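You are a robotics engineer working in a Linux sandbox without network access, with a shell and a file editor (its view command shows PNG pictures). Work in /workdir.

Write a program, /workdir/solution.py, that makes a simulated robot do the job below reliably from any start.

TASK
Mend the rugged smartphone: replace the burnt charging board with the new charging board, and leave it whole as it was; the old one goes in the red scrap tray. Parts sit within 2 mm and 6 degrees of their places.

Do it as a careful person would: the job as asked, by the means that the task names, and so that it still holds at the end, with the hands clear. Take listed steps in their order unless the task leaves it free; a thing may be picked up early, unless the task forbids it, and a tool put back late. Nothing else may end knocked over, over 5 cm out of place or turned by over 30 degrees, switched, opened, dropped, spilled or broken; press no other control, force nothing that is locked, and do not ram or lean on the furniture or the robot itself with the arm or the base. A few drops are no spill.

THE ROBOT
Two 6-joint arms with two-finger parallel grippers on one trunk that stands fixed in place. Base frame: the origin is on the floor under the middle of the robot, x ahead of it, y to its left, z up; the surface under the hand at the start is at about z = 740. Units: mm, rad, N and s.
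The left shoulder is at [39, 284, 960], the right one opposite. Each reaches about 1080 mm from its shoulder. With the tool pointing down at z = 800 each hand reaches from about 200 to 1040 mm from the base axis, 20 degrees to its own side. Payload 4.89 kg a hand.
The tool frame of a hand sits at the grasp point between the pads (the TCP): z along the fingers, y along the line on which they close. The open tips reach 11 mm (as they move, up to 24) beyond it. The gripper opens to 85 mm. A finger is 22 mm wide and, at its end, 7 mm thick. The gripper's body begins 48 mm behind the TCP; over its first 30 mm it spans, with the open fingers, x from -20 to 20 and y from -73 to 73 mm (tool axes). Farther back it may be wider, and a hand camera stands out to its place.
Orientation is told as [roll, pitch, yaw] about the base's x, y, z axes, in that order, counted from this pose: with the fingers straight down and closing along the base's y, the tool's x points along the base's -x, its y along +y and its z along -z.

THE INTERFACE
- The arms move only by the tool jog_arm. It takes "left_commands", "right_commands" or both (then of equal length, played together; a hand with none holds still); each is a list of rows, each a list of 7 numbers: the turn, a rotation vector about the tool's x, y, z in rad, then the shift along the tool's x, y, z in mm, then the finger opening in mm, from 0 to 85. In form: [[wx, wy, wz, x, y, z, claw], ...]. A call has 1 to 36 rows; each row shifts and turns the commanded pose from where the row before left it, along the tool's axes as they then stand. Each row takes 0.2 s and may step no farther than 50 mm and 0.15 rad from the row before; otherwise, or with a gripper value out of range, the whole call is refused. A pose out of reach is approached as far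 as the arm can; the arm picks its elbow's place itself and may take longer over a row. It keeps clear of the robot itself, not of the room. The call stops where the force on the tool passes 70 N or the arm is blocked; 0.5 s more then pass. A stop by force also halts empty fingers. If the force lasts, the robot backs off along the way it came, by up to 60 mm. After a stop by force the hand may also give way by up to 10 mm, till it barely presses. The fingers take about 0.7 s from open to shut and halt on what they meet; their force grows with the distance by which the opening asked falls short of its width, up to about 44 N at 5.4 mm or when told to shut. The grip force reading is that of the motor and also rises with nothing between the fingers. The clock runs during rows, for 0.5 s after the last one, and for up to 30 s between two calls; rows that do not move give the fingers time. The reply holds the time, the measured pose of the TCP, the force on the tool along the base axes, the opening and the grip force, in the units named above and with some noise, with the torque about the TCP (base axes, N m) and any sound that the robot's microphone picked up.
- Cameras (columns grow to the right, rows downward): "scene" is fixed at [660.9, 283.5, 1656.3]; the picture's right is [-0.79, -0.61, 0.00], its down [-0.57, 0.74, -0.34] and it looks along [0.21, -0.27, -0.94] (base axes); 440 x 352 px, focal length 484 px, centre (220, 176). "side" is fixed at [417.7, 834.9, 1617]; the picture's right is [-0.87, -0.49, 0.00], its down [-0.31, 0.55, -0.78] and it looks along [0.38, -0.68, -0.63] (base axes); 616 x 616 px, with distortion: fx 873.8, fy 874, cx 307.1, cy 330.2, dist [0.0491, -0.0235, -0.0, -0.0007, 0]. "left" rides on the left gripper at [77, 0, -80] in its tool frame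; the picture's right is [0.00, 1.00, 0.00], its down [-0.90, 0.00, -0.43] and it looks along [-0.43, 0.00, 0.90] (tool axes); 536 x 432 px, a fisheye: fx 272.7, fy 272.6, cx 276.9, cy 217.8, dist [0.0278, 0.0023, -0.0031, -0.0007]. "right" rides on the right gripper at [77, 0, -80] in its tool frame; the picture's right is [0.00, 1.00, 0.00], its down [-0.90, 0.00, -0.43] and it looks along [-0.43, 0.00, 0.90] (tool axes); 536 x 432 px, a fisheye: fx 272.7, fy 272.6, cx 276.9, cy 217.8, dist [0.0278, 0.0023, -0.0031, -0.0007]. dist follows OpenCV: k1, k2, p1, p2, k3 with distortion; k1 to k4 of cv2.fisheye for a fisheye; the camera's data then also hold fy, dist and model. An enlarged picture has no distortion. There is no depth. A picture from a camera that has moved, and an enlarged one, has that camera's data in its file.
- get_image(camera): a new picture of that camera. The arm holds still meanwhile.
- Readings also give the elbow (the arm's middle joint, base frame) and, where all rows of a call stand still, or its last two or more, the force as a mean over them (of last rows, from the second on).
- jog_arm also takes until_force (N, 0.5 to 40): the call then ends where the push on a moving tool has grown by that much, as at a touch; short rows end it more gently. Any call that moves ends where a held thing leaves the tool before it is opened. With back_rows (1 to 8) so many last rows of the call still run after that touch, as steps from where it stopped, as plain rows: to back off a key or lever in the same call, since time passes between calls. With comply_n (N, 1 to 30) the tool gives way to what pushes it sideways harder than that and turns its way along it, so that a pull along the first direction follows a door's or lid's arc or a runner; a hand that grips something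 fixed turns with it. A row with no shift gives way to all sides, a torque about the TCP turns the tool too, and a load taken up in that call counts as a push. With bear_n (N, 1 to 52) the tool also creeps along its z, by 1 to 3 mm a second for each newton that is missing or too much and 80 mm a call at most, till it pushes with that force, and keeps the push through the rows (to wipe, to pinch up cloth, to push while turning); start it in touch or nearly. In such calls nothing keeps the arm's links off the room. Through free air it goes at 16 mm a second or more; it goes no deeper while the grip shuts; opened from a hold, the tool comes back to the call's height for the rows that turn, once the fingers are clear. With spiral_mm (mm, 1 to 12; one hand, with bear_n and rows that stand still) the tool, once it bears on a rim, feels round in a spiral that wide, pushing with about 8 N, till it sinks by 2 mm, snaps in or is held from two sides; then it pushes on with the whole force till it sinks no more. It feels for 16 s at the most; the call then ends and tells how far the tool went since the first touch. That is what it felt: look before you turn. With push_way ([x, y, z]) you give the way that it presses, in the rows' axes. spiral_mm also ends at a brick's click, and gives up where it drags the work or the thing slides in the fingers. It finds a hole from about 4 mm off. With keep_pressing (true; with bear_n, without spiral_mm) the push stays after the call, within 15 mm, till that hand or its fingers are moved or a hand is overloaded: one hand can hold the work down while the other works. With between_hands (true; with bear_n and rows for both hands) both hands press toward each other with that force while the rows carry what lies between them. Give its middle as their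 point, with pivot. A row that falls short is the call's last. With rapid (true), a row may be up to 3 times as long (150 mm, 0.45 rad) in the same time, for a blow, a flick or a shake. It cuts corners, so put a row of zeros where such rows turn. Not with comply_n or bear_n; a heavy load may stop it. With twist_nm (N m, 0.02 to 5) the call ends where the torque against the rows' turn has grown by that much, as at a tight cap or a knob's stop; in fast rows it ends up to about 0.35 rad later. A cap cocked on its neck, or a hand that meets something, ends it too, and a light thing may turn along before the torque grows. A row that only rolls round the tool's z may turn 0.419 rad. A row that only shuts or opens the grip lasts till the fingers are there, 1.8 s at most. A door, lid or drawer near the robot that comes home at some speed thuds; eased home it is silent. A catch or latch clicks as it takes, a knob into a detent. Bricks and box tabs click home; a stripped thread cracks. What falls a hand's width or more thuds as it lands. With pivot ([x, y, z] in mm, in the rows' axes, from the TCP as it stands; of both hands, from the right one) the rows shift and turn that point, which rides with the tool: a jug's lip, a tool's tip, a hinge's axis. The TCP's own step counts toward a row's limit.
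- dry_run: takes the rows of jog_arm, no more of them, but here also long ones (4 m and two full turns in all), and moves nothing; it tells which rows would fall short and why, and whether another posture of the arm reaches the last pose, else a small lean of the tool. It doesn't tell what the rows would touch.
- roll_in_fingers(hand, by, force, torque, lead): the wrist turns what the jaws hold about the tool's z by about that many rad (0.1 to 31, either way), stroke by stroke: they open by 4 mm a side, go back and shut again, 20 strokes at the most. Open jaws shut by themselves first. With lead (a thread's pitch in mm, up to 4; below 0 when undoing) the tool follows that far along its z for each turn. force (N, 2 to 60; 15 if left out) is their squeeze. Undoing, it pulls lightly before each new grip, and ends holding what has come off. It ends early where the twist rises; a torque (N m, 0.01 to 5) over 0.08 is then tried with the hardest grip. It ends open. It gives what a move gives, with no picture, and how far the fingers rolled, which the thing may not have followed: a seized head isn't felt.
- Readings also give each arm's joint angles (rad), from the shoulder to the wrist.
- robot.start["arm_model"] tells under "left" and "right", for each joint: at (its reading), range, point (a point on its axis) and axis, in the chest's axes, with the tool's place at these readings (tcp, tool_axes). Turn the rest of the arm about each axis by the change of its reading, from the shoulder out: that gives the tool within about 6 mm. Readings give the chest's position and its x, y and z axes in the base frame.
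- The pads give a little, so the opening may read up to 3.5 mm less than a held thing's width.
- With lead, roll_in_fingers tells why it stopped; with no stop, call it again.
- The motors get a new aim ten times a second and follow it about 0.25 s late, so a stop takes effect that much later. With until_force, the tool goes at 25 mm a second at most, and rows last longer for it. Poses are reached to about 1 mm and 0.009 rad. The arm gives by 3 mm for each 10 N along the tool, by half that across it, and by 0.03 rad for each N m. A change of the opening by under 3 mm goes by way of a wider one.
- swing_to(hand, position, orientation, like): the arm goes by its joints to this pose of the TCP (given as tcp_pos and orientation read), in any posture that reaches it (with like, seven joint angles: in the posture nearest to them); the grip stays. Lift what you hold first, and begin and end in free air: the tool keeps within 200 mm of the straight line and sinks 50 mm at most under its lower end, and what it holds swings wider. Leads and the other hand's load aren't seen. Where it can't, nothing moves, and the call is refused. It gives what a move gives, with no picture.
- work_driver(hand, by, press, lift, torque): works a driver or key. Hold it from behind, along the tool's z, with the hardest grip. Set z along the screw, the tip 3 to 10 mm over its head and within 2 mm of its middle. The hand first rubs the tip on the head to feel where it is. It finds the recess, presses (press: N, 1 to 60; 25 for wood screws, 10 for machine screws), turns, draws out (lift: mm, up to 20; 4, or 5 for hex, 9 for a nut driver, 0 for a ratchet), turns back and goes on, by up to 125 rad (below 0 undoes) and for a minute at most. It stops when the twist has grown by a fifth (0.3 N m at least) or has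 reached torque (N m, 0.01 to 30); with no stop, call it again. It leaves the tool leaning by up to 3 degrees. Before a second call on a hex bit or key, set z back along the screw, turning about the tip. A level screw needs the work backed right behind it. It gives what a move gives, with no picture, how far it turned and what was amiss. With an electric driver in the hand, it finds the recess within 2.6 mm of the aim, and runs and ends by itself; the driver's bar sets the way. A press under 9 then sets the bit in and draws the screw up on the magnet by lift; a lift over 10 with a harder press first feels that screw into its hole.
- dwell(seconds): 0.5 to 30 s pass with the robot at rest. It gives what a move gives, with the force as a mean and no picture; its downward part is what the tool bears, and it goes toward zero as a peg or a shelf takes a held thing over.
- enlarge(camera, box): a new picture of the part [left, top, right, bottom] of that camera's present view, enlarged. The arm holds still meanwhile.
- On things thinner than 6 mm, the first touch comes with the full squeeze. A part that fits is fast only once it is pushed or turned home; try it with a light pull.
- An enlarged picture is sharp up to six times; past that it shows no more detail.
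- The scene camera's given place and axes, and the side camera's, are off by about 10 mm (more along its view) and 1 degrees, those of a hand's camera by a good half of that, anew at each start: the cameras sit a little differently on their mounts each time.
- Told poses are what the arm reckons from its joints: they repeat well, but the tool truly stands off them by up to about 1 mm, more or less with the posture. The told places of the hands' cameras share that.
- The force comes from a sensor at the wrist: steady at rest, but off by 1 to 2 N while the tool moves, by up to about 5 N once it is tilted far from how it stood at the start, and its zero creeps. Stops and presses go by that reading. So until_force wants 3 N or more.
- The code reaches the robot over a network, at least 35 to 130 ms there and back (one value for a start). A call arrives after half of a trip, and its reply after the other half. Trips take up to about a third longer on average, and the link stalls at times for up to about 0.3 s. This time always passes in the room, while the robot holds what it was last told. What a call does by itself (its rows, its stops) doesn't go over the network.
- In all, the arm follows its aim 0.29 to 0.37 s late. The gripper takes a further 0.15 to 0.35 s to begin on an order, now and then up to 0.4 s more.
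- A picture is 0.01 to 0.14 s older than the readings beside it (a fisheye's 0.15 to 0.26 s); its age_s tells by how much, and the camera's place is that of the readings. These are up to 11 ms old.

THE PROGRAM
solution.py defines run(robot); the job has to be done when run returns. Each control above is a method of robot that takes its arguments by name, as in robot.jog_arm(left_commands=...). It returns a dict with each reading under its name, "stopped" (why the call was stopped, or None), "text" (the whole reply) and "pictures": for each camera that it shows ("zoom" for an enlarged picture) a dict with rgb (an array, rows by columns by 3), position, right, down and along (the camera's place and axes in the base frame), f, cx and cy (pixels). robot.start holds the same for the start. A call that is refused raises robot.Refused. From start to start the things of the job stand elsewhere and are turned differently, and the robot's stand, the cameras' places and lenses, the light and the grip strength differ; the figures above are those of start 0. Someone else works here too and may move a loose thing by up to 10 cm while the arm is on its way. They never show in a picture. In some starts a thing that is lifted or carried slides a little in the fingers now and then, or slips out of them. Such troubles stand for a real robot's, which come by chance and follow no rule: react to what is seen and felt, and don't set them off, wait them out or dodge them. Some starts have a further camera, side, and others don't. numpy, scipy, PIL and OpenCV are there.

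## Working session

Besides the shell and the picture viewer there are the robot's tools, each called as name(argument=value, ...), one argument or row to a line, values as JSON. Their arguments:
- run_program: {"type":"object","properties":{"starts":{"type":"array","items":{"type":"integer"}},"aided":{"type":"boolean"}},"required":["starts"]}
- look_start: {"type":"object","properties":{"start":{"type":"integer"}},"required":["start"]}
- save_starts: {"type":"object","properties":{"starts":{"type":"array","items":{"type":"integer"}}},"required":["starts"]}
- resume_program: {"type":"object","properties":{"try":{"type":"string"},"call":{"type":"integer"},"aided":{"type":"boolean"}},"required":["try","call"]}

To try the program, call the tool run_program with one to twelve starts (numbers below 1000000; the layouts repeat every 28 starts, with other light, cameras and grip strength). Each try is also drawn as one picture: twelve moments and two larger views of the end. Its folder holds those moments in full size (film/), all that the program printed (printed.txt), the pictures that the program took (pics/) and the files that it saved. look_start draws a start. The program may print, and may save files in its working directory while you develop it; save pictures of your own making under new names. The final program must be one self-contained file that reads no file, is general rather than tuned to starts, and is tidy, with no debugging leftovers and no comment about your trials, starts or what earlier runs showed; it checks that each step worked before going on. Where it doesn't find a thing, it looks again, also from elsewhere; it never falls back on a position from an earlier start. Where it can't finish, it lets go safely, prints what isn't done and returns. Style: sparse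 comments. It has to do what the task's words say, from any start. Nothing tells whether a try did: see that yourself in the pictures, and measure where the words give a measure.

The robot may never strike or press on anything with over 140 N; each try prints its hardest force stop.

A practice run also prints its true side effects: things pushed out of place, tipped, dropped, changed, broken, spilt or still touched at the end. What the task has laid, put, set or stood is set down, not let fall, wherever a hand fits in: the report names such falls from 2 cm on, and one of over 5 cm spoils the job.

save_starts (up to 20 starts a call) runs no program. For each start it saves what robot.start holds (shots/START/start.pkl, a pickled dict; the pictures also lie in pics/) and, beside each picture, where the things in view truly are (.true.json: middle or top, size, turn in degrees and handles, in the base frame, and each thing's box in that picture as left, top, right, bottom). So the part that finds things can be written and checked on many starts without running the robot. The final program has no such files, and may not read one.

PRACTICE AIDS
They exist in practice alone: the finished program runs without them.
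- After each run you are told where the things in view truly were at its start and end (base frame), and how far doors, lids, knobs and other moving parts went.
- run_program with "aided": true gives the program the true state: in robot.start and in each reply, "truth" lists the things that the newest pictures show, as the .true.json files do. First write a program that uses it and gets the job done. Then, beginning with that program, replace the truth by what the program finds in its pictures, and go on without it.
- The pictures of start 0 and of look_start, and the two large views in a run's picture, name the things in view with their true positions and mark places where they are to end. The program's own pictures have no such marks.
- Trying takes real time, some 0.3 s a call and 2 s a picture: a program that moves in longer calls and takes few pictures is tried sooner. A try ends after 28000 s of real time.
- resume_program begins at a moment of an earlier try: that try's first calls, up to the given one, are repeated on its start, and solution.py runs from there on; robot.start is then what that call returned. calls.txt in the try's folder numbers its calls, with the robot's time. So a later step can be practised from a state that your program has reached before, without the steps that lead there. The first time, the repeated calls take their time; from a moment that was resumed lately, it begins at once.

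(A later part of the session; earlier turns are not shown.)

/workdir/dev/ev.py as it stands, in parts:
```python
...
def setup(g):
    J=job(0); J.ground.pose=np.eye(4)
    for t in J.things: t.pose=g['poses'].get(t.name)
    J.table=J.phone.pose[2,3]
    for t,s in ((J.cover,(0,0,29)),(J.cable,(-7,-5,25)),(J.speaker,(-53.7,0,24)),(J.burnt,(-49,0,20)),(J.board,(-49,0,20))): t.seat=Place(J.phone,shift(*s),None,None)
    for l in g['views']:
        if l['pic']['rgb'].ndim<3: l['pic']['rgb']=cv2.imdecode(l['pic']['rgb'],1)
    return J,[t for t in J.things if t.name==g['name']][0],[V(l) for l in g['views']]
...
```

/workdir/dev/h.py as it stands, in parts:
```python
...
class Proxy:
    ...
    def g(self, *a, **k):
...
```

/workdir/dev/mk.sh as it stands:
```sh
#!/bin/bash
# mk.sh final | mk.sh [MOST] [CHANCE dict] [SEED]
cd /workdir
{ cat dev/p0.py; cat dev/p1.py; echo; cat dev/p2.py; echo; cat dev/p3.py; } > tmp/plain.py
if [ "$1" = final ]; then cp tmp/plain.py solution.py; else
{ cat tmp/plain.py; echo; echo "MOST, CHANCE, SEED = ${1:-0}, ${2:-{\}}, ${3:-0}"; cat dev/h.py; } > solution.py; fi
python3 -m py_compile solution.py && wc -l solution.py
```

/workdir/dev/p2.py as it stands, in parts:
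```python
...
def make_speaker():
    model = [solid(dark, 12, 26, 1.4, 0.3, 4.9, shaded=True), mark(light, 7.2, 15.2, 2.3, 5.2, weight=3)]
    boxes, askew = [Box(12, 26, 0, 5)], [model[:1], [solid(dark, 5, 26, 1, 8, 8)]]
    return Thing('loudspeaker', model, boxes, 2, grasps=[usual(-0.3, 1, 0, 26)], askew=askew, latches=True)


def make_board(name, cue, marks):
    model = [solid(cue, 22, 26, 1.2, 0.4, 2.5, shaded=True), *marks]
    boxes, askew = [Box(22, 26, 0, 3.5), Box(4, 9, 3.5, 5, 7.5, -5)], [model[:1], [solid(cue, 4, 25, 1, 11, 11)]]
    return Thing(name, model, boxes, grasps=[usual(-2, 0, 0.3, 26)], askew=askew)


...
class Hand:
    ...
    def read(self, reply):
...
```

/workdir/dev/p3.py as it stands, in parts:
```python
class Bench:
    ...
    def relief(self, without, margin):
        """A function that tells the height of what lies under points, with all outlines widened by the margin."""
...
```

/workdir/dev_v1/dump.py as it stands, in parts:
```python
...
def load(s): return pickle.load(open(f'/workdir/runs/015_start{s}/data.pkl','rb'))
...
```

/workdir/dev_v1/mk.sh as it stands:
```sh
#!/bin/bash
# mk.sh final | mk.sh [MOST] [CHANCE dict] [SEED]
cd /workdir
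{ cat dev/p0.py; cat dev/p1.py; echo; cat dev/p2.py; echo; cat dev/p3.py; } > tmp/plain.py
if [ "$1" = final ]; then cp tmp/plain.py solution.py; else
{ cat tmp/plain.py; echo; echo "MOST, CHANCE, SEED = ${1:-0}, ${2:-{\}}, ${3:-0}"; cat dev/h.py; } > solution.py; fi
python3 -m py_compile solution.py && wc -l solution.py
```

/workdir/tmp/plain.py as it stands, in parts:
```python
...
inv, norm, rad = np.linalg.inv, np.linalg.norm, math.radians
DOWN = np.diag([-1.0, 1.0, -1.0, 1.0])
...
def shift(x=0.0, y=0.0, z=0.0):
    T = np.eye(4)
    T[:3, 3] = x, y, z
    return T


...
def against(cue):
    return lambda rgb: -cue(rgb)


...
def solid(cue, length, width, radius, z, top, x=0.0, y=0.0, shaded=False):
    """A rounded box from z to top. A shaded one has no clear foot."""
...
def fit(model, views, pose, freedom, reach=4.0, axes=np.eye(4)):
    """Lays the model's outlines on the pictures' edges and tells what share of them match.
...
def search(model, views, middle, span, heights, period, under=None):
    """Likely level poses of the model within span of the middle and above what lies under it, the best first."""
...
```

```bash
cd /workdir && export OMP_NUM_THREADS=1 && cat > tmp/b.py <<'E'
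exec(open('/workdir/dev/ev.py').read().split("if __name__")[0])
def field(views):
    return np.r_[np.mean([(v.tool@inv(DOWN)@shift(-25))[:2,3] for v in views],0),755]
def one(g):
    J,thing,views=setup(g); c=field(views)
    tr=[t for t in g['truth'] if np.abs(np.array(t['centre'])-c)[:2].max()<90 and t['tilt']==90]
    if not tr: return
    cue=thing.model[0].cue; out=[]
    for name,model in (('mat top',[solid(against(mat),4,25,1,11,11)]),('mat solid',[solid(against(mat),4,26,1,-11,11)]),('cue solid',[solid(cue,4,26,1,-11,11)]),('cue foot',[solid(cue,4,26,1,-10,11,shaded=False)._replace(size=10)])):
        found=list(islice((p for p,_ in search(model,views,c[:2],90,J.table+np.array([6,12,18]),math.pi,J.relief(thing,2))),48))
        e=[norm((p[:3,3]-tr[0]['centre'])[:2]) for p in found]; k0=next((i for i,x in enumerate(e) if x<6),-1)
        fits=sorted((fit(model,views,p,(2,2,3,.1,.1,.1),3) for p in found),key=lambda f:-f.score)
        e=[norm((f.pose[:3,3]-tr[0]['centre'])[:2]) for f in fits]; k=next((i for i,x in enumerate(e) if x<6),-1)
        out.append(f'{name}: {k0:2d} {k:2d} sh{fits[k].share:.2f} sc{fits[k].score:3.0f}')
    return f"{g['run'][4:]:8s}{g['call']:4d} "+' | '.join(out)
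G=[g for f in ('6','14') for g in pickle.load(open(f'/workdir/tmp/set_028_start{f}.pkl','rb')) if g['kind']=='find']
with Pool(2) as p: print('\n'.join(sorted(filter(None,p.map(one,G,1)))))
E
time python3 tmp/b.py
```

```text
start14  312 mat top: -1 -1 sh0.23 sc-12 | mat solid: -1 -1 sh0.14 sc-35 | cue solid:  0  0 sh0.93 sc 59 | cue foot:  0  0 sh0.93 sc 56
start14  328 mat top: -1 -1 sh0.27 sc-17 | mat solid: -1 -1 sh0.12 sc-34 | cue solid:  0  0 sh0.91 sc 61 | cue foot:  0  0 sh0.96 sc 68
start14  332 mat top: -1 -1 sh0.23 sc-19 | mat solid: -1 -1 sh0.12 sc-36 | cue solid:  0  0 sh0.89 sc 60 | cue foot:  0  0 sh0.93 sc 63
start14  362 mat top: -1 -1 sh0.27 sc-14 | mat solid: -1 -1 sh0.29 sc-19 | cue solid:  0  0 sh0.97 sc 68 | cue foot:  0  0 sh0.96 sc 64
start14  378 mat top: -1 -1 sh0.21 sc-19 | mat solid: -1 -1 sh0.07 sc-39 | cue solid:  0  0 sh0.87 sc 58 | cue foot:  0  0 sh0.95 sc 63
start14  382 mat top: -1 -1 sh0.07 sc-28 | mat solid: -1 -1 sh0.10 sc-37 | cue solid:  0  0 sh0.91 sc 60 | cue foot:  0  0 sh0.97 sc 70
start6   185 mat top:  0  0 sh0.69 sc 24 | mat solid:  0  0 sh0.62 sc 22 | cue solid:  1 11 sh0.64 sc 28 | cue foot:  2  6 sh0.65 sc 29
start6   201 mat top:  0  0 sh0.69 sc 12 | mat solid:  0  2 sh0.55 sc 12 | cue solid: -1 -1 sh0.20 sc-33 | cue foot: 34 17 sh0.54 sc  8
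start6   211 mat top:  0  0 sh0.56 sc 17 | mat solid:  0  0 sh0.61 sc 25 | cue solid:  0  1 sh0.71 sc 33 | cue foot:  0  0 sh0.72 sc 38
start6   276 mat top:  0  0 sh0.55 sc 16 | mat solid:  0  0 sh0.52 sc 14 | cue solid:  0  0 sh0.71 sc 37 | cue foot:  0  0 sh0.71 sc 37
start6   292 mat top:  0  0 sh0.68 sc 11 | mat solid:  0  0 sh0.59 sc  9 | cue solid:  0  0 sh0.62 sc 28 | cue foot:  0 -1 sh0.18 sc-31
start6   308 mat top:  0  0 sh0.52 sc 13 | mat solid:  0  0 sh0.52 sc 14 | cue solid:  0 21 sh0.39 sc -7 | cue foot:  0  3 sh0.65 sc 26
start6   329 mat top:  0  0 sh0.84 sc 30 | mat solid:  0  0 sh0.55 sc 12 | cue solid:  0  0 sh0.79 sc 52 | cue foot:  0  0 sh0.80 sc 53
start6   339 mat top:  0  0 sh0.55 sc 17 | mat solid:  0  0 sh0.73 sc 38 | cue solid:  0  0 sh0.75 sc 40 | cue foot:  1 -1 sh0.15 sc-34
start6   365 mat top:  0  1 sh0.64 sc 12 | mat solid:  0 16 sh0.53 sc  5 | cue solid: 13 14 sh0.57 sc 18 | cue foot: 16  9 sh0.55 sc 15
real	0m26.553s
user	0m49.488s
sys	0m0.260s
```

```bash
cd /workdir && sed -i 's/\[solid(dark, 5, 26, 1, 8, 8)\]/[solid(dark, 5, 26, 1, -6, 6)]/; s/\[solid(cue, 4, 25, 1, 11, 11)\]/[solid(cue, 4, 26, 1, -11, 11)]/' dev/p2.py && dev/mk.sh 5 "{'loudspeaker':0.25,'burnt charging board':0.45,'new charging board':0.45,'corner guard':0.12,'back cover':0.3,'link cable':0.2}" 2; awk 'length>120{print FILENAME": "FNR}' dev/p*.py
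```

```text
1314 solution.py
```

run_program(
  starts=[3,6,9,11,13,15,17,19,20,24,25,26],
  aided=true,
)

```text
start 3: the program ran to its end; ended at 1214 s after 649 calls; force stops 0; side effects: none; picture: runs/029_start3/film.png
truly, at the start (base frame, mm): charging board middle [775.0, -98.0, 753.0], turned -127.0 degrees; back cover middle [837.0, 50.0, 774.0], turned -90.0 degrees; rugged phone frame middle [837.0, 50.0, 763.0], turned -90.0 degrees; camera module middle [878.0, 62.0, 768.0], turned -90.0 degrees; corner guard middle [897.0, 73.0, 774.0], turned -90.0 degrees; corner guard middle [897.0, 27.0, 774.0], turned -90.0 degrees; corner guard middle [777.0, 73.0, 774.0], turned -90.0 degrees; corner guard middle [777.0, 27.0, 774.0], turned -90.0 degrees; red scrap tray top [962.0, -120.0, 744.0], turned -90.0 degrees; spares rest middle [775.0, -98.0, 745.0], turned -127.0 degrees; pin block middle [872.0, -140.0, 745.0], turned -90.0 degrees; cover rest middle [797.0, 295.0, 745.0], turned -90.0 degrees; scrap tray middle [962.0, -120.0, 752.0], turned -90.0 degrees; yellow lead middle [731.0, -517.0, 742.0]
truly, at the end (base frame, mm): charging board middle [788.0, 50.0, 762.0], turned -91.0 degrees; back cover middle [837.0, 50.0, 774.0], turned -90.0 degrees; rugged phone frame middle [837.0, 50.0, 763.0], turned -90.0 degrees; camera module middle [878.0, 62.0, 768.0], turned -89.0 degrees; corner guard middle [897.0, 73.0, 774.0], turned -91.0 degrees; corner guard middle [897.0, 27.0, 774.0], turned -90.0 degrees; corner guard middle [777.0, 73.0, 774.0], turned -91.0 degrees; corner guard middle [777.0, 27.0, 774.0], turned -90.0 degrees; burnt charging board middle [962.0, -120.0, 746.0], turned -120.0 degrees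; red scrap tray top [962.0, -120.0, 744.0], turned -90.0 degrees; scrap tray middle [962.0, -120.0, 752.0], turned -90.0 degrees; leaflet middle [1122.0, -7.0, 873.0], turned -90.0 degrees; pin block middle [872.0, -140.0, 745.0], turned -90.0 degrees; spares rest middle [775.0, -98.0, 745.0], turned -127.0 degrees; cover rest middle [797.0, 295.0, 745.0], turned -90.0 degrees
Done: the new charging board is in, the phone is closed and the burnt board is in the scrap tray.
calls 649 t 1213.6 cpu 169 drops 4

start 6: the program ran to its end; ended at 3870 s after 1081 calls; force stops 0; side effects: none; picture: runs/029_start6/film.png
truly, at the start (base frame, mm): charging board middle [780.0, -72.0, 753.0], turned -126.0 degrees; back cover middle [837.0, 50.0, 774.0], turned -90.0 degrees; rugged phone frame middle [837.0, 50.0, 763.0], turned -90.0 degrees; camera module middle [878.0, 62.0, 768.0], turned -90.0 degrees; corner guard middle [897.0, 73.0, 774.0], turned -90.0 degrees; corner guard middle [897.0, 27.0, 774.0], turned -90.0 degrees; corner guard middle [777.0, 73.0, 774.0], turned -90.0 degrees; corner guard middle [777.0, 27.0, 774.0], turned -90.0 degrees; red scrap tray top [670.0, -71.0, 744.0], turned 55.0 degrees; scrap tray middle [670.0, -71.0, 752.0], turned 55.0 degrees; cover rest middle [797.0, 295.0, 745.0], turned -90.0 degrees; spares rest middle [780.0, -72.0, 745.0], turned -126.0 degrees; pin block middle [872.0, -140.0, 745.0], turned -90.0 degrees; yellow lead middle [731.0, -517.0, 742.0]; yellow small plug middle [849.0, -494.0, 744.0], turned -90.0 degrees; yellow wide plug middle [849.0, -542.0, 744.0], turned -90.0 degrees
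truly, at the end (base frame, mm): phone battery middle [831.0, 50.0, 761.0], turned -90.0 degrees; charging board middle [780.0, -72.0, 753.0], turned -126.0 degrees; back cover middle [797.0, 295.0, 756.0], turned -90.0 degrees; rugged phone frame middle [837.0, 50.0, 763.0], turned -90.0 degrees; main board middle [876.0, 50.0, 761.0], turned -90.0 degrees; camera module middle [878.0, 62.0, 768.0], turned -90.0 degrees; loudspeaker middle [791.0, 153.0, 743.0], turned -90.0 degrees; link cable middle [877.0, 171.0, 742.0], turned -90.0 degrees; corner guard middle [872.0, -120.0, 751.0], turned -89.0 degrees; corner guard middle [872.0, -79.0, 751.0], turned -90.0 degrees; corner guard middle [872.0, -200.0, 751.0], turned -159.0 degrees; corner guard middle [872.0, -160.0, 751.0], turned -110.0 degrees; burnt charging board middle [654.0, -43.0, 755.0], turned -124.0 degrees; red scrap tray top [670.0, -71.0, 744.0], turned 55.0 degrees; leaflet middle [1101.0, 128.0, 873.0], turned -80.0 degrees; cover rest middle [797.0, 295.0, 745.0], turned -90.0 degrees
Stopped: the burnt charging board was not found.
Not done: take out the burnt charging board, put in the new charging board, put in the loudspeaker, put in the link cable, put in the back cover, put in the corner guard 4, put in the corner guard 3, put in the corner guard 2, put in the corner guard 1.
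calls 1081 t 3870.0 cpu 1971 drops 4

start 9: the program ran to its end; ended at 722 s after 465 calls; force stops 0; side effects: none; picture: runs/029_start9/film.png
truly, at the start (base frame, mm): charging board middle [867.0, 109.0, 753.0], turned -94.0 degrees; back cover middle [887.0, 200.0, 774.0], turned -90.0 degrees; rugged phone frame middle [887.0, 200.0, 763.0], turned -90.0 degrees; camera module middle [928.0, 212.0, 768.0], turned -90.0 degrees; corner guard middle [947.0, 223.0, 774.0], turned -90.0 degrees; corner guard middle [947.0, 177.0, 774.0], turned -90.0 degrees; corner guard middle [827.0, 223.0, 774.0], turned -90.0 degrees; corner guard middle [827.0, 177.0, 774.0], turned -90.0 degrees; red scrap tray top [723.0, 159.0, 744.0], turned -96.0 degrees; cover rest middle [847.0, 445.0, 745.0], turned -90.0 degrees; scrap tray middle [723.0, 159.0, 752.0], turned -96.0 degrees; pin block middle [922.0, 10.0, 745.0], turned -90.0 degrees; spares rest middle [867.0, 109.0, 745.0], turned -94.0 degrees; yellow lead middle [781.0, -367.0, 742.0]; yellow small plug middle [899.0, -344.0, 744.0], turned -90.0 degrees
truly, at the end (base frame, mm): phone battery middle [881.0, 200.0, 761.0], turned -90.0 degrees; charging board middle [838.0, 200.0, 762.0], turned -91.0 degrees; back cover middle [887.0, 200.0, 774.0], turned -90.0 degrees; rugged phone frame middle [887.0, 200.0, 763.0], turned -90.0 degrees; main board middle [926.0, 200.0, 761.0], turned -90.0 degrees; camera module middle [928.0, 212.0, 768.0], turned -90.0 degrees; loudspeaker middle [834.0, 200.0, 766.0], turned -90.0 degrees; link cable middle [880.0, 195.0, 767.0], turned -90.0 degrees; corner guard middle [947.0, 223.0, 774.0], turned -90.0 degrees; corner guard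 middle [947.0, 177.0, 774.0], turned -90.0 degrees; corner guard middle [827.0, 223.0, 774.0], turned -90.0 degrees; corner guard middle [827.0, 177.0, 774.0], turned -90.0 degrees; burnt charging board middle [723.0, 159.0, 746.0], turned -85.0 degrees; red scrap tray top [723.0, 159.0, 744.0], turned -96.0 degrees; spares rest middle [867.0, 109.0, 745.0], turned -94.0 degrees; pin block middle [922.0, 10.0, 745.0], turned -90.0 degrees
Done: the new charging board is in, the phone is closed and the burnt board is in the scrap tray.
calls 465 t 721.8 cpu 45 drops 1

start 11: the program ran to its end; ended at 836 s after 492 calls; force stops 0; side effects: none; picture: runs/029_start11/film.png
truly, at the start (base frame, mm): charging board middle [746.0, -70.0, 753.0], turned -52.0 degrees; back cover middle [787.0, 100.0, 774.0], turned -90.0 degrees; rugged phone frame middle [787.0, 100.0, 763.0], turned -90.0 degrees; camera module middle [828.0, 112.0, 768.0], turned -90.0 degrees; corner guard middle [847.0, 123.0, 774.0], turned -90.0 degrees; corner guard middle [847.0, 77.0, 774.0], turned -90.0 degrees; corner guard middle [727.0, 123.0, 774.0], turned -90.0 degrees; corner guard middle [727.0, 77.0, 774.0], turned -90.0 degrees; red scrap tray top [912.0, -70.0, 744.0], turned -90.0 degrees; cover rest middle [747.0, 345.0, 745.0], turned -90.0 degrees; spares rest middle [746.0, -70.0, 745.0], turned -52.0 degrees; pin block middle [822.0, -90.0, 745.0], turned -90.0 degrees
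truly, at the end (base frame, mm): phone battery middle [781.0, 100.0, 761.0], turned -90.0 degrees; charging board middle [738.0, 100.0, 762.0], turned -90.0 degrees; back cover middle [787.0, 100.0, 774.0], turned -90.0 degrees; rugged phone frame middle [787.0, 100.0, 763.0], turned -90.0 degrees; main board middle [826.0, 100.0, 761.0], turned -90.0 degrees; camera module middle [828.0, 112.0, 768.0], turned -90.0 degrees; loudspeaker middle [734.0, 100.0, 766.0], turned -90.0 degrees; link cable middle [780.0, 95.0, 767.0], turned -90.0 degrees; corner guard middle [847.0, 123.0, 774.0], turned -90.0 degrees; corner guard middle [847.0, 77.0, 774.0], turned -90.0 degrees; corner guard middle [727.0, 123.0, 774.0], turned -90.0 degrees; corner guard middle [727.0, 77.0, 774.0], turned -90.0 degrees; burnt charging board middle [912.0, -70.0, 746.0], turned -89.0 degrees; red scrap tray top [912.0, -70.0, 744.0], turned -90.0 degrees; scrap tray middle [912.0, -70.0, 752.0], turned -90.0 degrees; pin block middle [822.0, -90.0, 745.0], turned -90.0 degrees
Done: the new charging board is in, the phone is closed and the burnt board is in the scrap tray.
calls 492 t 835.6 cpu 122 drops 4

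start 13: the program ran to its end; ended at 605 s after 356 calls; force stops 0; side effects: none; picture: runs/029_start13/film.png
truly, at the start (base frame, mm): charging board middle [694.0, -9.0, 753.0], turned -53.0 degrees; back cover middle [837.0, 100.0, 774.0], turned -90.0 degrees; rugged phone frame middle [837.0, 100.0, 763.0], turned -90.0 degrees; camera module middle [878.0, 112.0, 768.0], turned -90.0 degrees; corner guard middle [897.0, 123.0, 774.0], turned -90.0 degrees; corner guard middle [897.0, 77.0, 774.0], turned -90.0 degrees; corner guard middle [777.0, 123.0, 774.0], turned -90.0 degrees; corner guard middle [777.0, 77.0, 774.0], turned -90.0 degrees; red scrap tray top [962.0, -70.0, 744.0], turned -90.0 degrees; yellow lead middle [731.0, -467.0, 742.0]; cover rest middle [797.0, 345.0, 745.0], turned -90.0 degrees; yellow small plug middle [849.0, -444.0, 744.0], turned -90.0 degrees; spares rest middle [694.0, -9.0, 745.0], turned -53.0 degrees; pin block middle [872.0, -90.0, 745.0], turned -90.0 degrees; yellow wide plug middle [849.0, -492.0, 744.0], turned -90.0 degrees; loan phone middle [976.0, -405.0, 773.0], turned -90.0 degrees
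truly, at the end (base frame, mm): phone battery middle [831.0, 100.0, 761.0], turned -90.0 degrees; charging board middle [788.0, 100.0, 762.0], turned -91.0 degrees; back cover middle [837.0, 100.0, 774.0], turned -90.0 degrees; rugged phone frame middle [837.0, 100.0, 763.0], turned -90.0 degrees; main board middle [876.0, 100.0, 761.0], turned -90.0 degrees; camera module middle [878.0, 112.0, 768.0], turned -90.0 degrees; loudspeaker middle [784.0, 100.0, 766.0], turned -90.0 degrees; link cable middle [830.0, 95.0, 767.0], turned -90.0 degrees; corner guard middle [897.0, 123.0, 774.0], turned -90.0 degrees; corner guard middle [897.0, 77.0, 774.0], turned -90.0 degrees; corner guard middle [777.0, 123.0, 774.0], turned -90.0 degrees; corner guard middle [777.0, 77.0, 774.0], turned -90.0 degrees; burnt charging board middle [962.0, -70.0, 746.0], turned -99.0 degrees; red scrap tray top [962.0, -70.0, 744.0], turned -90.0 degrees; scrap tray middle [962.0, -70.0, 752.0], turned -90.0 degrees; pin block middle [872.0, -90.0, 745.0], turned -90.0 degrees
Done: the new charging board is in, the phone is closed and the burnt board is in the scrap tray.
calls 356 t 605.0 cpu 63 drops 1

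start 15: the program ran to its end; ended at 1801 s after 871 calls; force stops 0; side effects: none; picture: runs/029_start15/film.png
truly, at the start (base frame, mm): charging board middle [616.0, -2.0, 753.0], turned -56.0 degrees; back cover middle [787.0, 100.0, 774.0], turned -90.0 degrees; rugged phone frame middle [787.0, 100.0, 763.0], turned -90.0 degrees; camera module middle [828.0, 112.0, 768.0], turned -90.0 degrees; corner guard middle [847.0, 123.0, 774.0], turned -90.0 degrees; corner guard middle [847.0, 77.0, 774.0], turned -90.0 degrees; corner guard middle [727.0, 123.0, 774.0], turned -90.0 degrees; corner guard middle [727.0, 77.0, 774.0], turned -90.0 degrees; red scrap tray top [912.0, -70.0, 744.0], turned -90.0 degrees; cover rest middle [747.0, 345.0, 745.0], turned -90.0 degrees; spares rest middle [616.0, -2.0, 745.0], turned -56.0 degrees; pin block middle [822.0, -90.0, 745.0], turned -90.0 degrees; yellow lead middle [681.0, -467.0, 742.0]
truly, at the end (base frame, mm): phone battery middle [781.0, 100.0, 761.0], turned -90.0 degrees; charging board middle [738.0, 100.0, 762.0], turned -91.0 degrees; back cover middle [787.0, 99.0, 774.0], turned -90.0 degrees; rugged phone frame middle [787.0, 100.0, 763.0], turned -90.0 degrees; main board middle [826.0, 100.0, 761.0], turned -90.0 degrees; camera module middle [828.0, 112.0, 768.0], turned -90.0 degrees; loudspeaker middle [734.0, 100.0, 766.0], turned 90.0 degrees; link cable middle [780.0, 95.0, 767.0], turned -90.0 degrees; corner guard middle [847.0, 123.0, 774.0], turned -90.0 degrees; corner guard middle [847.0, 77.0, 774.0], turned -90.0 degrees; corner guard middle [727.0, 123.0, 774.0], turned -89.0 degrees; corner guard middle [727.0, 77.0, 774.0], turned -90.0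 degrees; burnt charging board middle [912.0, -70.0, 746.0], turned -90.0 degrees; red scrap tray top [912.0, -70.0, 744.0], turned -90.0 degrees; scrap tray middle [912.0, -70.0, 752.0], turned -90.0 degrees; pin block middle [822.0, -90.0, 745.0], turned -90.0 degrees
Done: the new charging board is in, the phone is closed and the burnt board is in the scrap tray.
calls 871 t 1800.7 cpu 346 drops 5

start 17: the program ran to its end; ended at 888 s after 522 calls; force stops 0; side effects: none; picture: runs/029_start17/film.png
truly, at the start (base frame, mm): charging board middle [715.0, -2.0, 753.0], turned -112.0 degrees; back cover middle [787.0, 150.0, 774.0], turned -90.0 degrees; rugged phone frame middle [787.0, 150.0, 763.0], turned -90.0 degrees; camera module middle [828.0, 162.0, 768.0], turned -90.0 degrees; corner guard middle [847.0, 173.0, 774.0], turned -90.0 degrees; corner guard middle [847.0, 127.0, 774.0], turned -90.0 degrees; corner guard middle [727.0, 173.0, 774.0], turned -90.0 degrees; corner guard middle [727.0, 127.0, 774.0], turned -90.0 degrees; red scrap tray top [912.0, -20.0, 744.0], turned -90.0 degrees; spares rest middle [715.0, -2.0, 745.0], turned -112.0 degrees; pin block middle [822.0, -40.0, 745.0], turned -90.0 degrees; cover rest middle [747.0, 395.0, 745.0], turned -90.0 degrees; yellow lead middle [681.0, -417.0, 742.0]; scrap tray middle [912.0, -20.0, 752.0], turned -90.0 degrees; yellow small plug middle [799.0, -394.0, 744.0], turned -90.0 degrees; loan phone middle [926.0, -355.0, 773.0], turned -90.0 degrees
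truly, at the end (base frame, mm): phone battery middle [781.0, 150.0, 761.0], turned -90.0 degrees; charging board middle [738.0, 150.0, 762.0], turned -91.0 degrees; back cover middle [787.0, 150.0, 774.0], turned -90.0 degrees; rugged phone frame middle [787.0, 150.0, 763.0], turned -90.0 degrees; main board middle [826.0, 150.0, 761.0], turned -90.0 degrees; camera module middle [828.0, 162.0, 768.0], turned -90.0 degrees; loudspeaker middle [734.0, 150.0, 766.0], turned -90.0 degrees; link cable middle [780.0, 145.0, 767.0], turned -90.0 degrees; corner guard middle [847.0, 173.0, 774.0], turned -91.0 degrees; corner guard middle [847.0, 127.0, 774.0], turned -90.0 degrees; corner guard middle [727.0, 173.0, 774.0], turned 91.0 degrees; corner guard middle [727.0, 127.0, 774.0], turned -90.0 degrees; burnt charging board middle [912.0, -20.0, 746.0], turned -90.0 degrees; red scrap tray top [912.0, -20.0, 744.0], turned -90.0 degrees; scrap tray middle [912.0, -20.0, 752.0], turned -90.0 degrees; pin block middle [822.0, -40.0, 745.0], turned -90.0 degrees
Done: the new charging board is in, the phone is closed and the burnt board is in the scrap tray.
calls 522 t 888.2 cpu 114 drops 5

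start 19: the program ran to its end; ended at 858 s after 465 calls; force stops 0; side effects: none; picture: runs/029_start19/film.png
truly, at the start (base frame, mm): charging board middle [649.0, 1.0, 753.0], turned -91.0 degrees; back cover middle [787.0, 100.0, 774.0], turned -90.0 degrees; rugged phone frame middle [787.0, 100.0, 763.0], turned -90.0 degrees; camera module middle [828.0, 112.0, 768.0], turned -90.0 degrees; corner guard middle [847.0, 123.0, 774.0], turned -90.0 degrees; corner guard middle [847.0, 77.0, 774.0], turned -90.0 degrees; corner guard middle [727.0, 123.0, 774.0], turned -90.0 degrees; corner guard middle [727.0, 77.0, 774.0], turned -90.0 degrees; red scrap tray top [912.0, -70.0, 744.0], turned -90.0 degrees; spares rest middle [649.0, 1.0, 745.0], turned -91.0 degrees; cover rest middle [747.0, 345.0, 745.0], turned -90.0 degrees; pin block middle [822.0, -90.0, 745.0], turned -90.0 degrees; scrap tray middle [912.0, -70.0, 752.0], turned -90.0 degrees; yellow lead middle [681.0, -467.0, 742.0]; yellow small plug middle [799.0, -444.0, 744.0], turned -90.0 degrees; loan phone middle [926.0, -405.0, 773.0], turned -90.0 degrees
truly, at the end (base frame, mm): phone battery middle [781.0, 100.0, 761.0], turned -90.0 degrees; charging board middle [738.0, 100.0, 762.0], turned -90.0 degrees; back cover middle [787.0, 100.0, 774.0], turned -90.0 degrees; rugged phone frame middle [787.0, 100.0, 763.0], turned -90.0 degrees; main board middle [826.0, 100.0, 761.0], turned -90.0 degrees; camera module middle [828.0, 112.0, 768.0], turned -90.0 degrees; loudspeaker middle [734.0, 100.0, 766.0], turned -90.0 degrees; link cable middle [780.0, 95.0, 767.0], turned -90.0 degrees; corner guard middle [847.0, 123.0, 774.0], turned -90.0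 degrees; corner guard middle [847.0, 77.0, 774.0], turned -90.0 degrees; corner guard middle [727.0, 123.0, 774.0], turned -89.0 degrees; corner guard middle [727.0, 77.0, 774.0], turned -91.0 degrees; burnt charging board middle [912.0, -70.0, 746.0], turned 152.0 degrees; red scrap tray top [912.0, -70.0, 744.0], turned -90.0 degrees; scrap tray middle [912.0, -70.0, 752.0], turned -90.0 degrees; pin block middle [822.0, -90.0, 745.0], turned -90.0 degrees
Done: the new charging board is in, the phone is closed and the burnt board is in the scrap tray.
calls 465 t 858.0 cpu 140 drops 3

start 20: the program ran to its end; ended at 739 s after 443 calls; force stops 1, the hardest at 70 N; side effects: none; picture: runs/029_start20/film.png
truly, at the start (base frame, mm): charging board middle [639.0, 66.0, 753.0], turned -83.0 degrees; back cover middle [787.0, 150.0, 774.0], turned -90.0 degrees; rugged phone frame middle [787.0, 150.0, 763.0], turned -90.0 degrees; camera module middle [828.0, 162.0, 768.0], turned -90.0 degrees; corner guard middle [847.0, 173.0, 774.0], turned -90.0 degrees; corner guard middle [847.0, 127.0, 774.0], turned -90.0 degrees; corner guard middle [727.0, 173.0, 774.0], turned -90.0 degrees; corner guard middle [727.0, 127.0, 774.0], turned -90.0 degrees; red scrap tray top [912.0, -20.0, 744.0], turned -90.0 degrees; cover rest middle [747.0, 395.0, 745.0], turned -90.0 degrees; spares rest middle [639.0, 66.0, 745.0], turned -83.0 degrees; pin block middle [822.0, -40.0, 745.0], turned -90.0 degrees; purple shorts middle [717.0, 809.0, 774.0], its own corners (two of the hem, then the upper outer ends) [[633.0, 750.0, 745.0], [717.0, 728.0, 745.0], [811.0, 801.0, 763.0], [776.0, 762.0, 745.0]], the middle of its top edge [827.0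, 832.0, 746.0], 19% lying open
truly, at the end (base frame, mm): phone battery middle [781.0, 150.0, 761.0], turned -90.0 degrees; charging board middle [738.0, 150.0, 762.0], turned -91.0 degrees; back cover middle [787.0, 150.0, 774.0], turned -90.0 degrees; rugged phone frame middle [787.0, 150.0, 763.0], turned -90.0 degrees; main board middle [826.0, 150.0, 761.0], turned -90.0 degrees; camera module middle [828.0, 162.0, 768.0], turned -90.0 degrees; loudspeaker middle [734.0, 150.0, 766.0], turned -90.0 degrees; link cable middle [780.0, 145.0, 767.0], turned -90.0 degrees; corner guard middle [847.0, 173.0, 774.0], turned -90.0 degrees; corner guard middle [847.0, 127.0, 774.0], turned -90.0 degrees; corner guard middle [727.0, 173.0, 774.0], turned -90.0 degrees; corner guard middle [727.0, 127.0, 774.0], turned -90.0 degrees; burnt charging board middle [913.0, -20.0, 746.0], turned -89.0 degrees; red scrap tray top [912.0, -20.0, 744.0], turned -90.0 degrees; scrap tray middle [912.0, -20.0, 752.0], turned -90.0 degrees; pin block middle [822.0, -40.0, 745.0], turned -90.0 degrees
Done: the new charging board is in, the phone is closed and the burnt board is in the scrap tray.
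calls 443 t 739.4 cpu 90 drops 2

start 24: the program ran to its end; ended at 1060 s after 565 calls; force stops 0; side effects: none; picture: runs/029_start24/film.png
truly, at the start (base frame, mm): charging board middle [677.0, 26.0, 753.0], turned -67.0 degrees; back cover middle [787.0, 100.0, 774.0], turned -90.0 degrees; rugged phone frame middle [787.0, 100.0, 763.0], turned -90.0 degrees; camera module middle [828.0, 112.0, 768.0], turned -90.0 degrees; corner guard middle [847.0, 123.0, 774.0], turned -90.0 degrees; corner guard middle [847.0, 77.0, 774.0], turned -90.0 degrees; corner guard middle [727.0, 123.0, 774.0], turned -90.0 degrees; corner guard middle [727.0, 77.0, 774.0], turned -90.0 degrees; red scrap tray top [912.0, -70.0, 744.0], turned -90.0 degrees; cover rest middle [747.0, 345.0, 745.0], turned -90.0 degrees; spares rest middle [677.0, 26.0, 745.0], turned -67.0 degrees; pin block middle [822.0, -90.0, 745.0], turned -90.0 degrees
truly, at the end (base frame, mm): phone battery middle [781.0, 100.0, 761.0], turned -90.0 degrees; charging board middle [738.0, 100.0, 762.0], turned -91.0 degrees; back cover middle [787.0, 100.0, 774.0], turned -90.0 degrees; rugged phone frame middle [787.0, 100.0, 763.0], turned -90.0 degrees; main board middle [826.0, 100.0, 761.0], turned -90.0 degrees; camera module middle [828.0, 112.0, 768.0], turned -90.0 degrees; loudspeaker middle [734.0, 100.0, 766.0], turned -90.0 degrees; link cable middle [780.0, 95.0, 767.0], turned -90.0 degrees; corner guard middle [847.0, 123.0, 774.0], turned -90.0 degrees; corner guard middle [847.0, 77.0, 774.0], turned -89.0 degrees; corner guard middle [727.0, 123.0, 774.0], turned -90.0 degrees; corner guard middle [727.0, 77.0, 774.0], turned -90.0 degrees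; burnt charging board middle [912.0, -70.0, 746.0], turned -88.0 degrees; red scrap tray top [912.0, -70.0, 744.0], turned -90.0 degrees; scrap tray middle [912.0, -70.0, 752.0], turned -90.0 degrees; pin block middle [822.0, -90.0, 745.0], turned -90.0 degrees
Done: the new charging board is in, the phone is closed and the burnt board is in the scrap tray.
calls 565 t 1059.9 cpu 159 drops 5

start 25: the program ran to its end; ended at 1397 s after 685 calls; force stops 0; side effects: none; picture: runs/029_start25/film.png
truly, at the start (base frame, mm): charging board middle [592.0, -31.0, 753.0], turned -64.0 degrees; back cover middle [787.0, 0.0, 774.0], turned -90.0 degrees; rugged phone frame middle [787.0, 0.0, 763.0], turned -90.0 degrees; camera module middle [828.0, 12.0, 768.0], turned -90.0 degrees; corner guard middle [847.0, 23.0, 774.0], turned -90.0 degrees; corner guard middle [847.0, -23.0, 774.0], turned -90.0 degrees; corner guard middle [727.0, 23.0, 774.0], turned -90.0 degrees; corner guard middle [727.0, -23.0, 774.0], turned -90.0 degrees; red scrap tray top [912.0, -170.0, 744.0], turned -90.0 degrees; cover rest middle [747.0, 245.0, 745.0], turned -90.0 degrees; yellow lead middle [681.0, -567.0, 742.0]; yellow small plug middle [799.0, -544.0, 744.0], turned -90.0 degrees; pin block middle [822.0, -190.0, 745.0], turned -90.0 degrees; yellow wide plug middle [799.0, -592.0, 744.0], turned -90.0 degrees; loan phone middle [926.0, -505.0, 773.0], turned -90.0 degrees; green small plug middle [799.0, -649.0, 744.0], turned -90.0 degrees
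truly, at the end (base frame, mm): phone battery middle [781.0, 0.0, 761.0], turned -90.0 degrees; charging board middle [738.0, 0.0, 762.0], turned -91.0 degrees; back cover middle [787.0, 0.0, 774.0], turned -90.0 degrees; rugged phone frame middle [787.0, 0.0, 763.0], turned -90.0 degrees; main board middle [825.0, 0.0, 761.0], turned -90.0 degrees; camera module middle [828.0, 12.0, 768.0], turned -90.0 degrees; loudspeaker middle [733.0, 0.0, 766.0], turned -90.0 degrees; link cable middle [780.0, -5.0, 767.0], turned -90.0 degrees; corner guard middle [847.0, 23.0, 774.0], turned -91.0 degrees; corner guard middle [847.0, -23.0, 774.0], turned -90.0 degrees; corner guard middle [727.0, 23.0, 774.0], turned -90.0 degrees; corner guard middle [727.0, -23.0, 774.0], turned -89.0 degrees; burnt charging board middle [912.0, -170.0, 746.0], turned -120.0 degrees; red scrap tray top [912.0, -170.0, 744.0], turned -90.0 degrees; scrap tray middle [912.0, -170.0, 752.0], turned -90.0 degrees; pin block middle [827.0, -190.0, 745.0], turned -91.0 degrees
Done: the new charging board is in, the phone is closed and the burnt board is in the scrap tray.
calls 685 t 1396.8 cpu 294 drops 5

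start 26: the program ran to its end; ended at 140 s after 79 calls; force stops 0; side effects: none; picture: runs/029_start26/film.png
truly, at the start (base frame, mm): charging board middle [716.0, -40.0, 753.0], turned -97.0 degrees; back cover middle [837.0, 100.0, 774.0], turned -90.0 degrees; rugged phone frame middle [837.0, 100.0, 763.0], turned -90.0 degrees; camera module middle [878.0, 112.0, 768.0], turned -90.0 degrees; corner guard middle [897.0, 123.0, 774.0], turned -90.0 degrees; corner guard middle [897.0, 77.0, 774.0], turned -90.0 degrees; corner guard middle [777.0, 123.0, 774.0], turned -90.0 degrees; corner guard middle [777.0, 77.0, 774.0], turned -90.0 degrees; red scrap tray top [962.0, -70.0, 744.0], turned -90.0 degrees; spares rest middle [716.0, -40.0, 745.0], turned -97.0 degrees
truly, at the end (base frame, mm): charging board middle [716.0, -40.0, 753.0], turned -97.0 degrees; back cover middle [837.0, 100.0, 774.0], turned -90.0 degrees; rugged phone frame middle [837.0, 100.0, 763.0], turned -90.0 degrees; main board middle [876.0, 100.0, 761.0], turned -90.0 degrees; camera module middle [878.0, 112.0, 768.0], turned -90.0 degrees; corner guard middle [897.0, 123.0, 774.0], turned -90.0 degrees; corner guard middle [897.0, 77.0, 774.0], turned -90.0 degrees; corner guard middle [777.0, 123.0, 774.0], turned -90.0 degrees; corner guard middle [777.0, 77.0, 774.0], turned -90.0 degrees; red scrap tray top [962.0, -70.0, 744.0], turned -90.0 degrees; leaflet middle [1086.0, 217.0, 873.0], turned -98.0 degrees; cover rest middle [797.0, 345.0, 745.0], turned -90.0 degrees; folded purple shorts middle [1066.0, 749.0, 748.0], turned -91.0 degrees
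Stopped: the cover rest was not found.
Not done: take out the corner guard 1, take out the corner guard 2, take out the corner guard 3, take out the corner guard 4, take out the back cover, take out the link cable, take out the loudspeaker, take out the burnt charging board, put in the new charging board, put in the loudspeaker, put in the link cable, put in the back cover, put in the corner guard 4, put in the corner guard 3, put in the corner guard 2, put in the corner guard 1.
calls 79 t 139.4 cpu 12 drops 0
```

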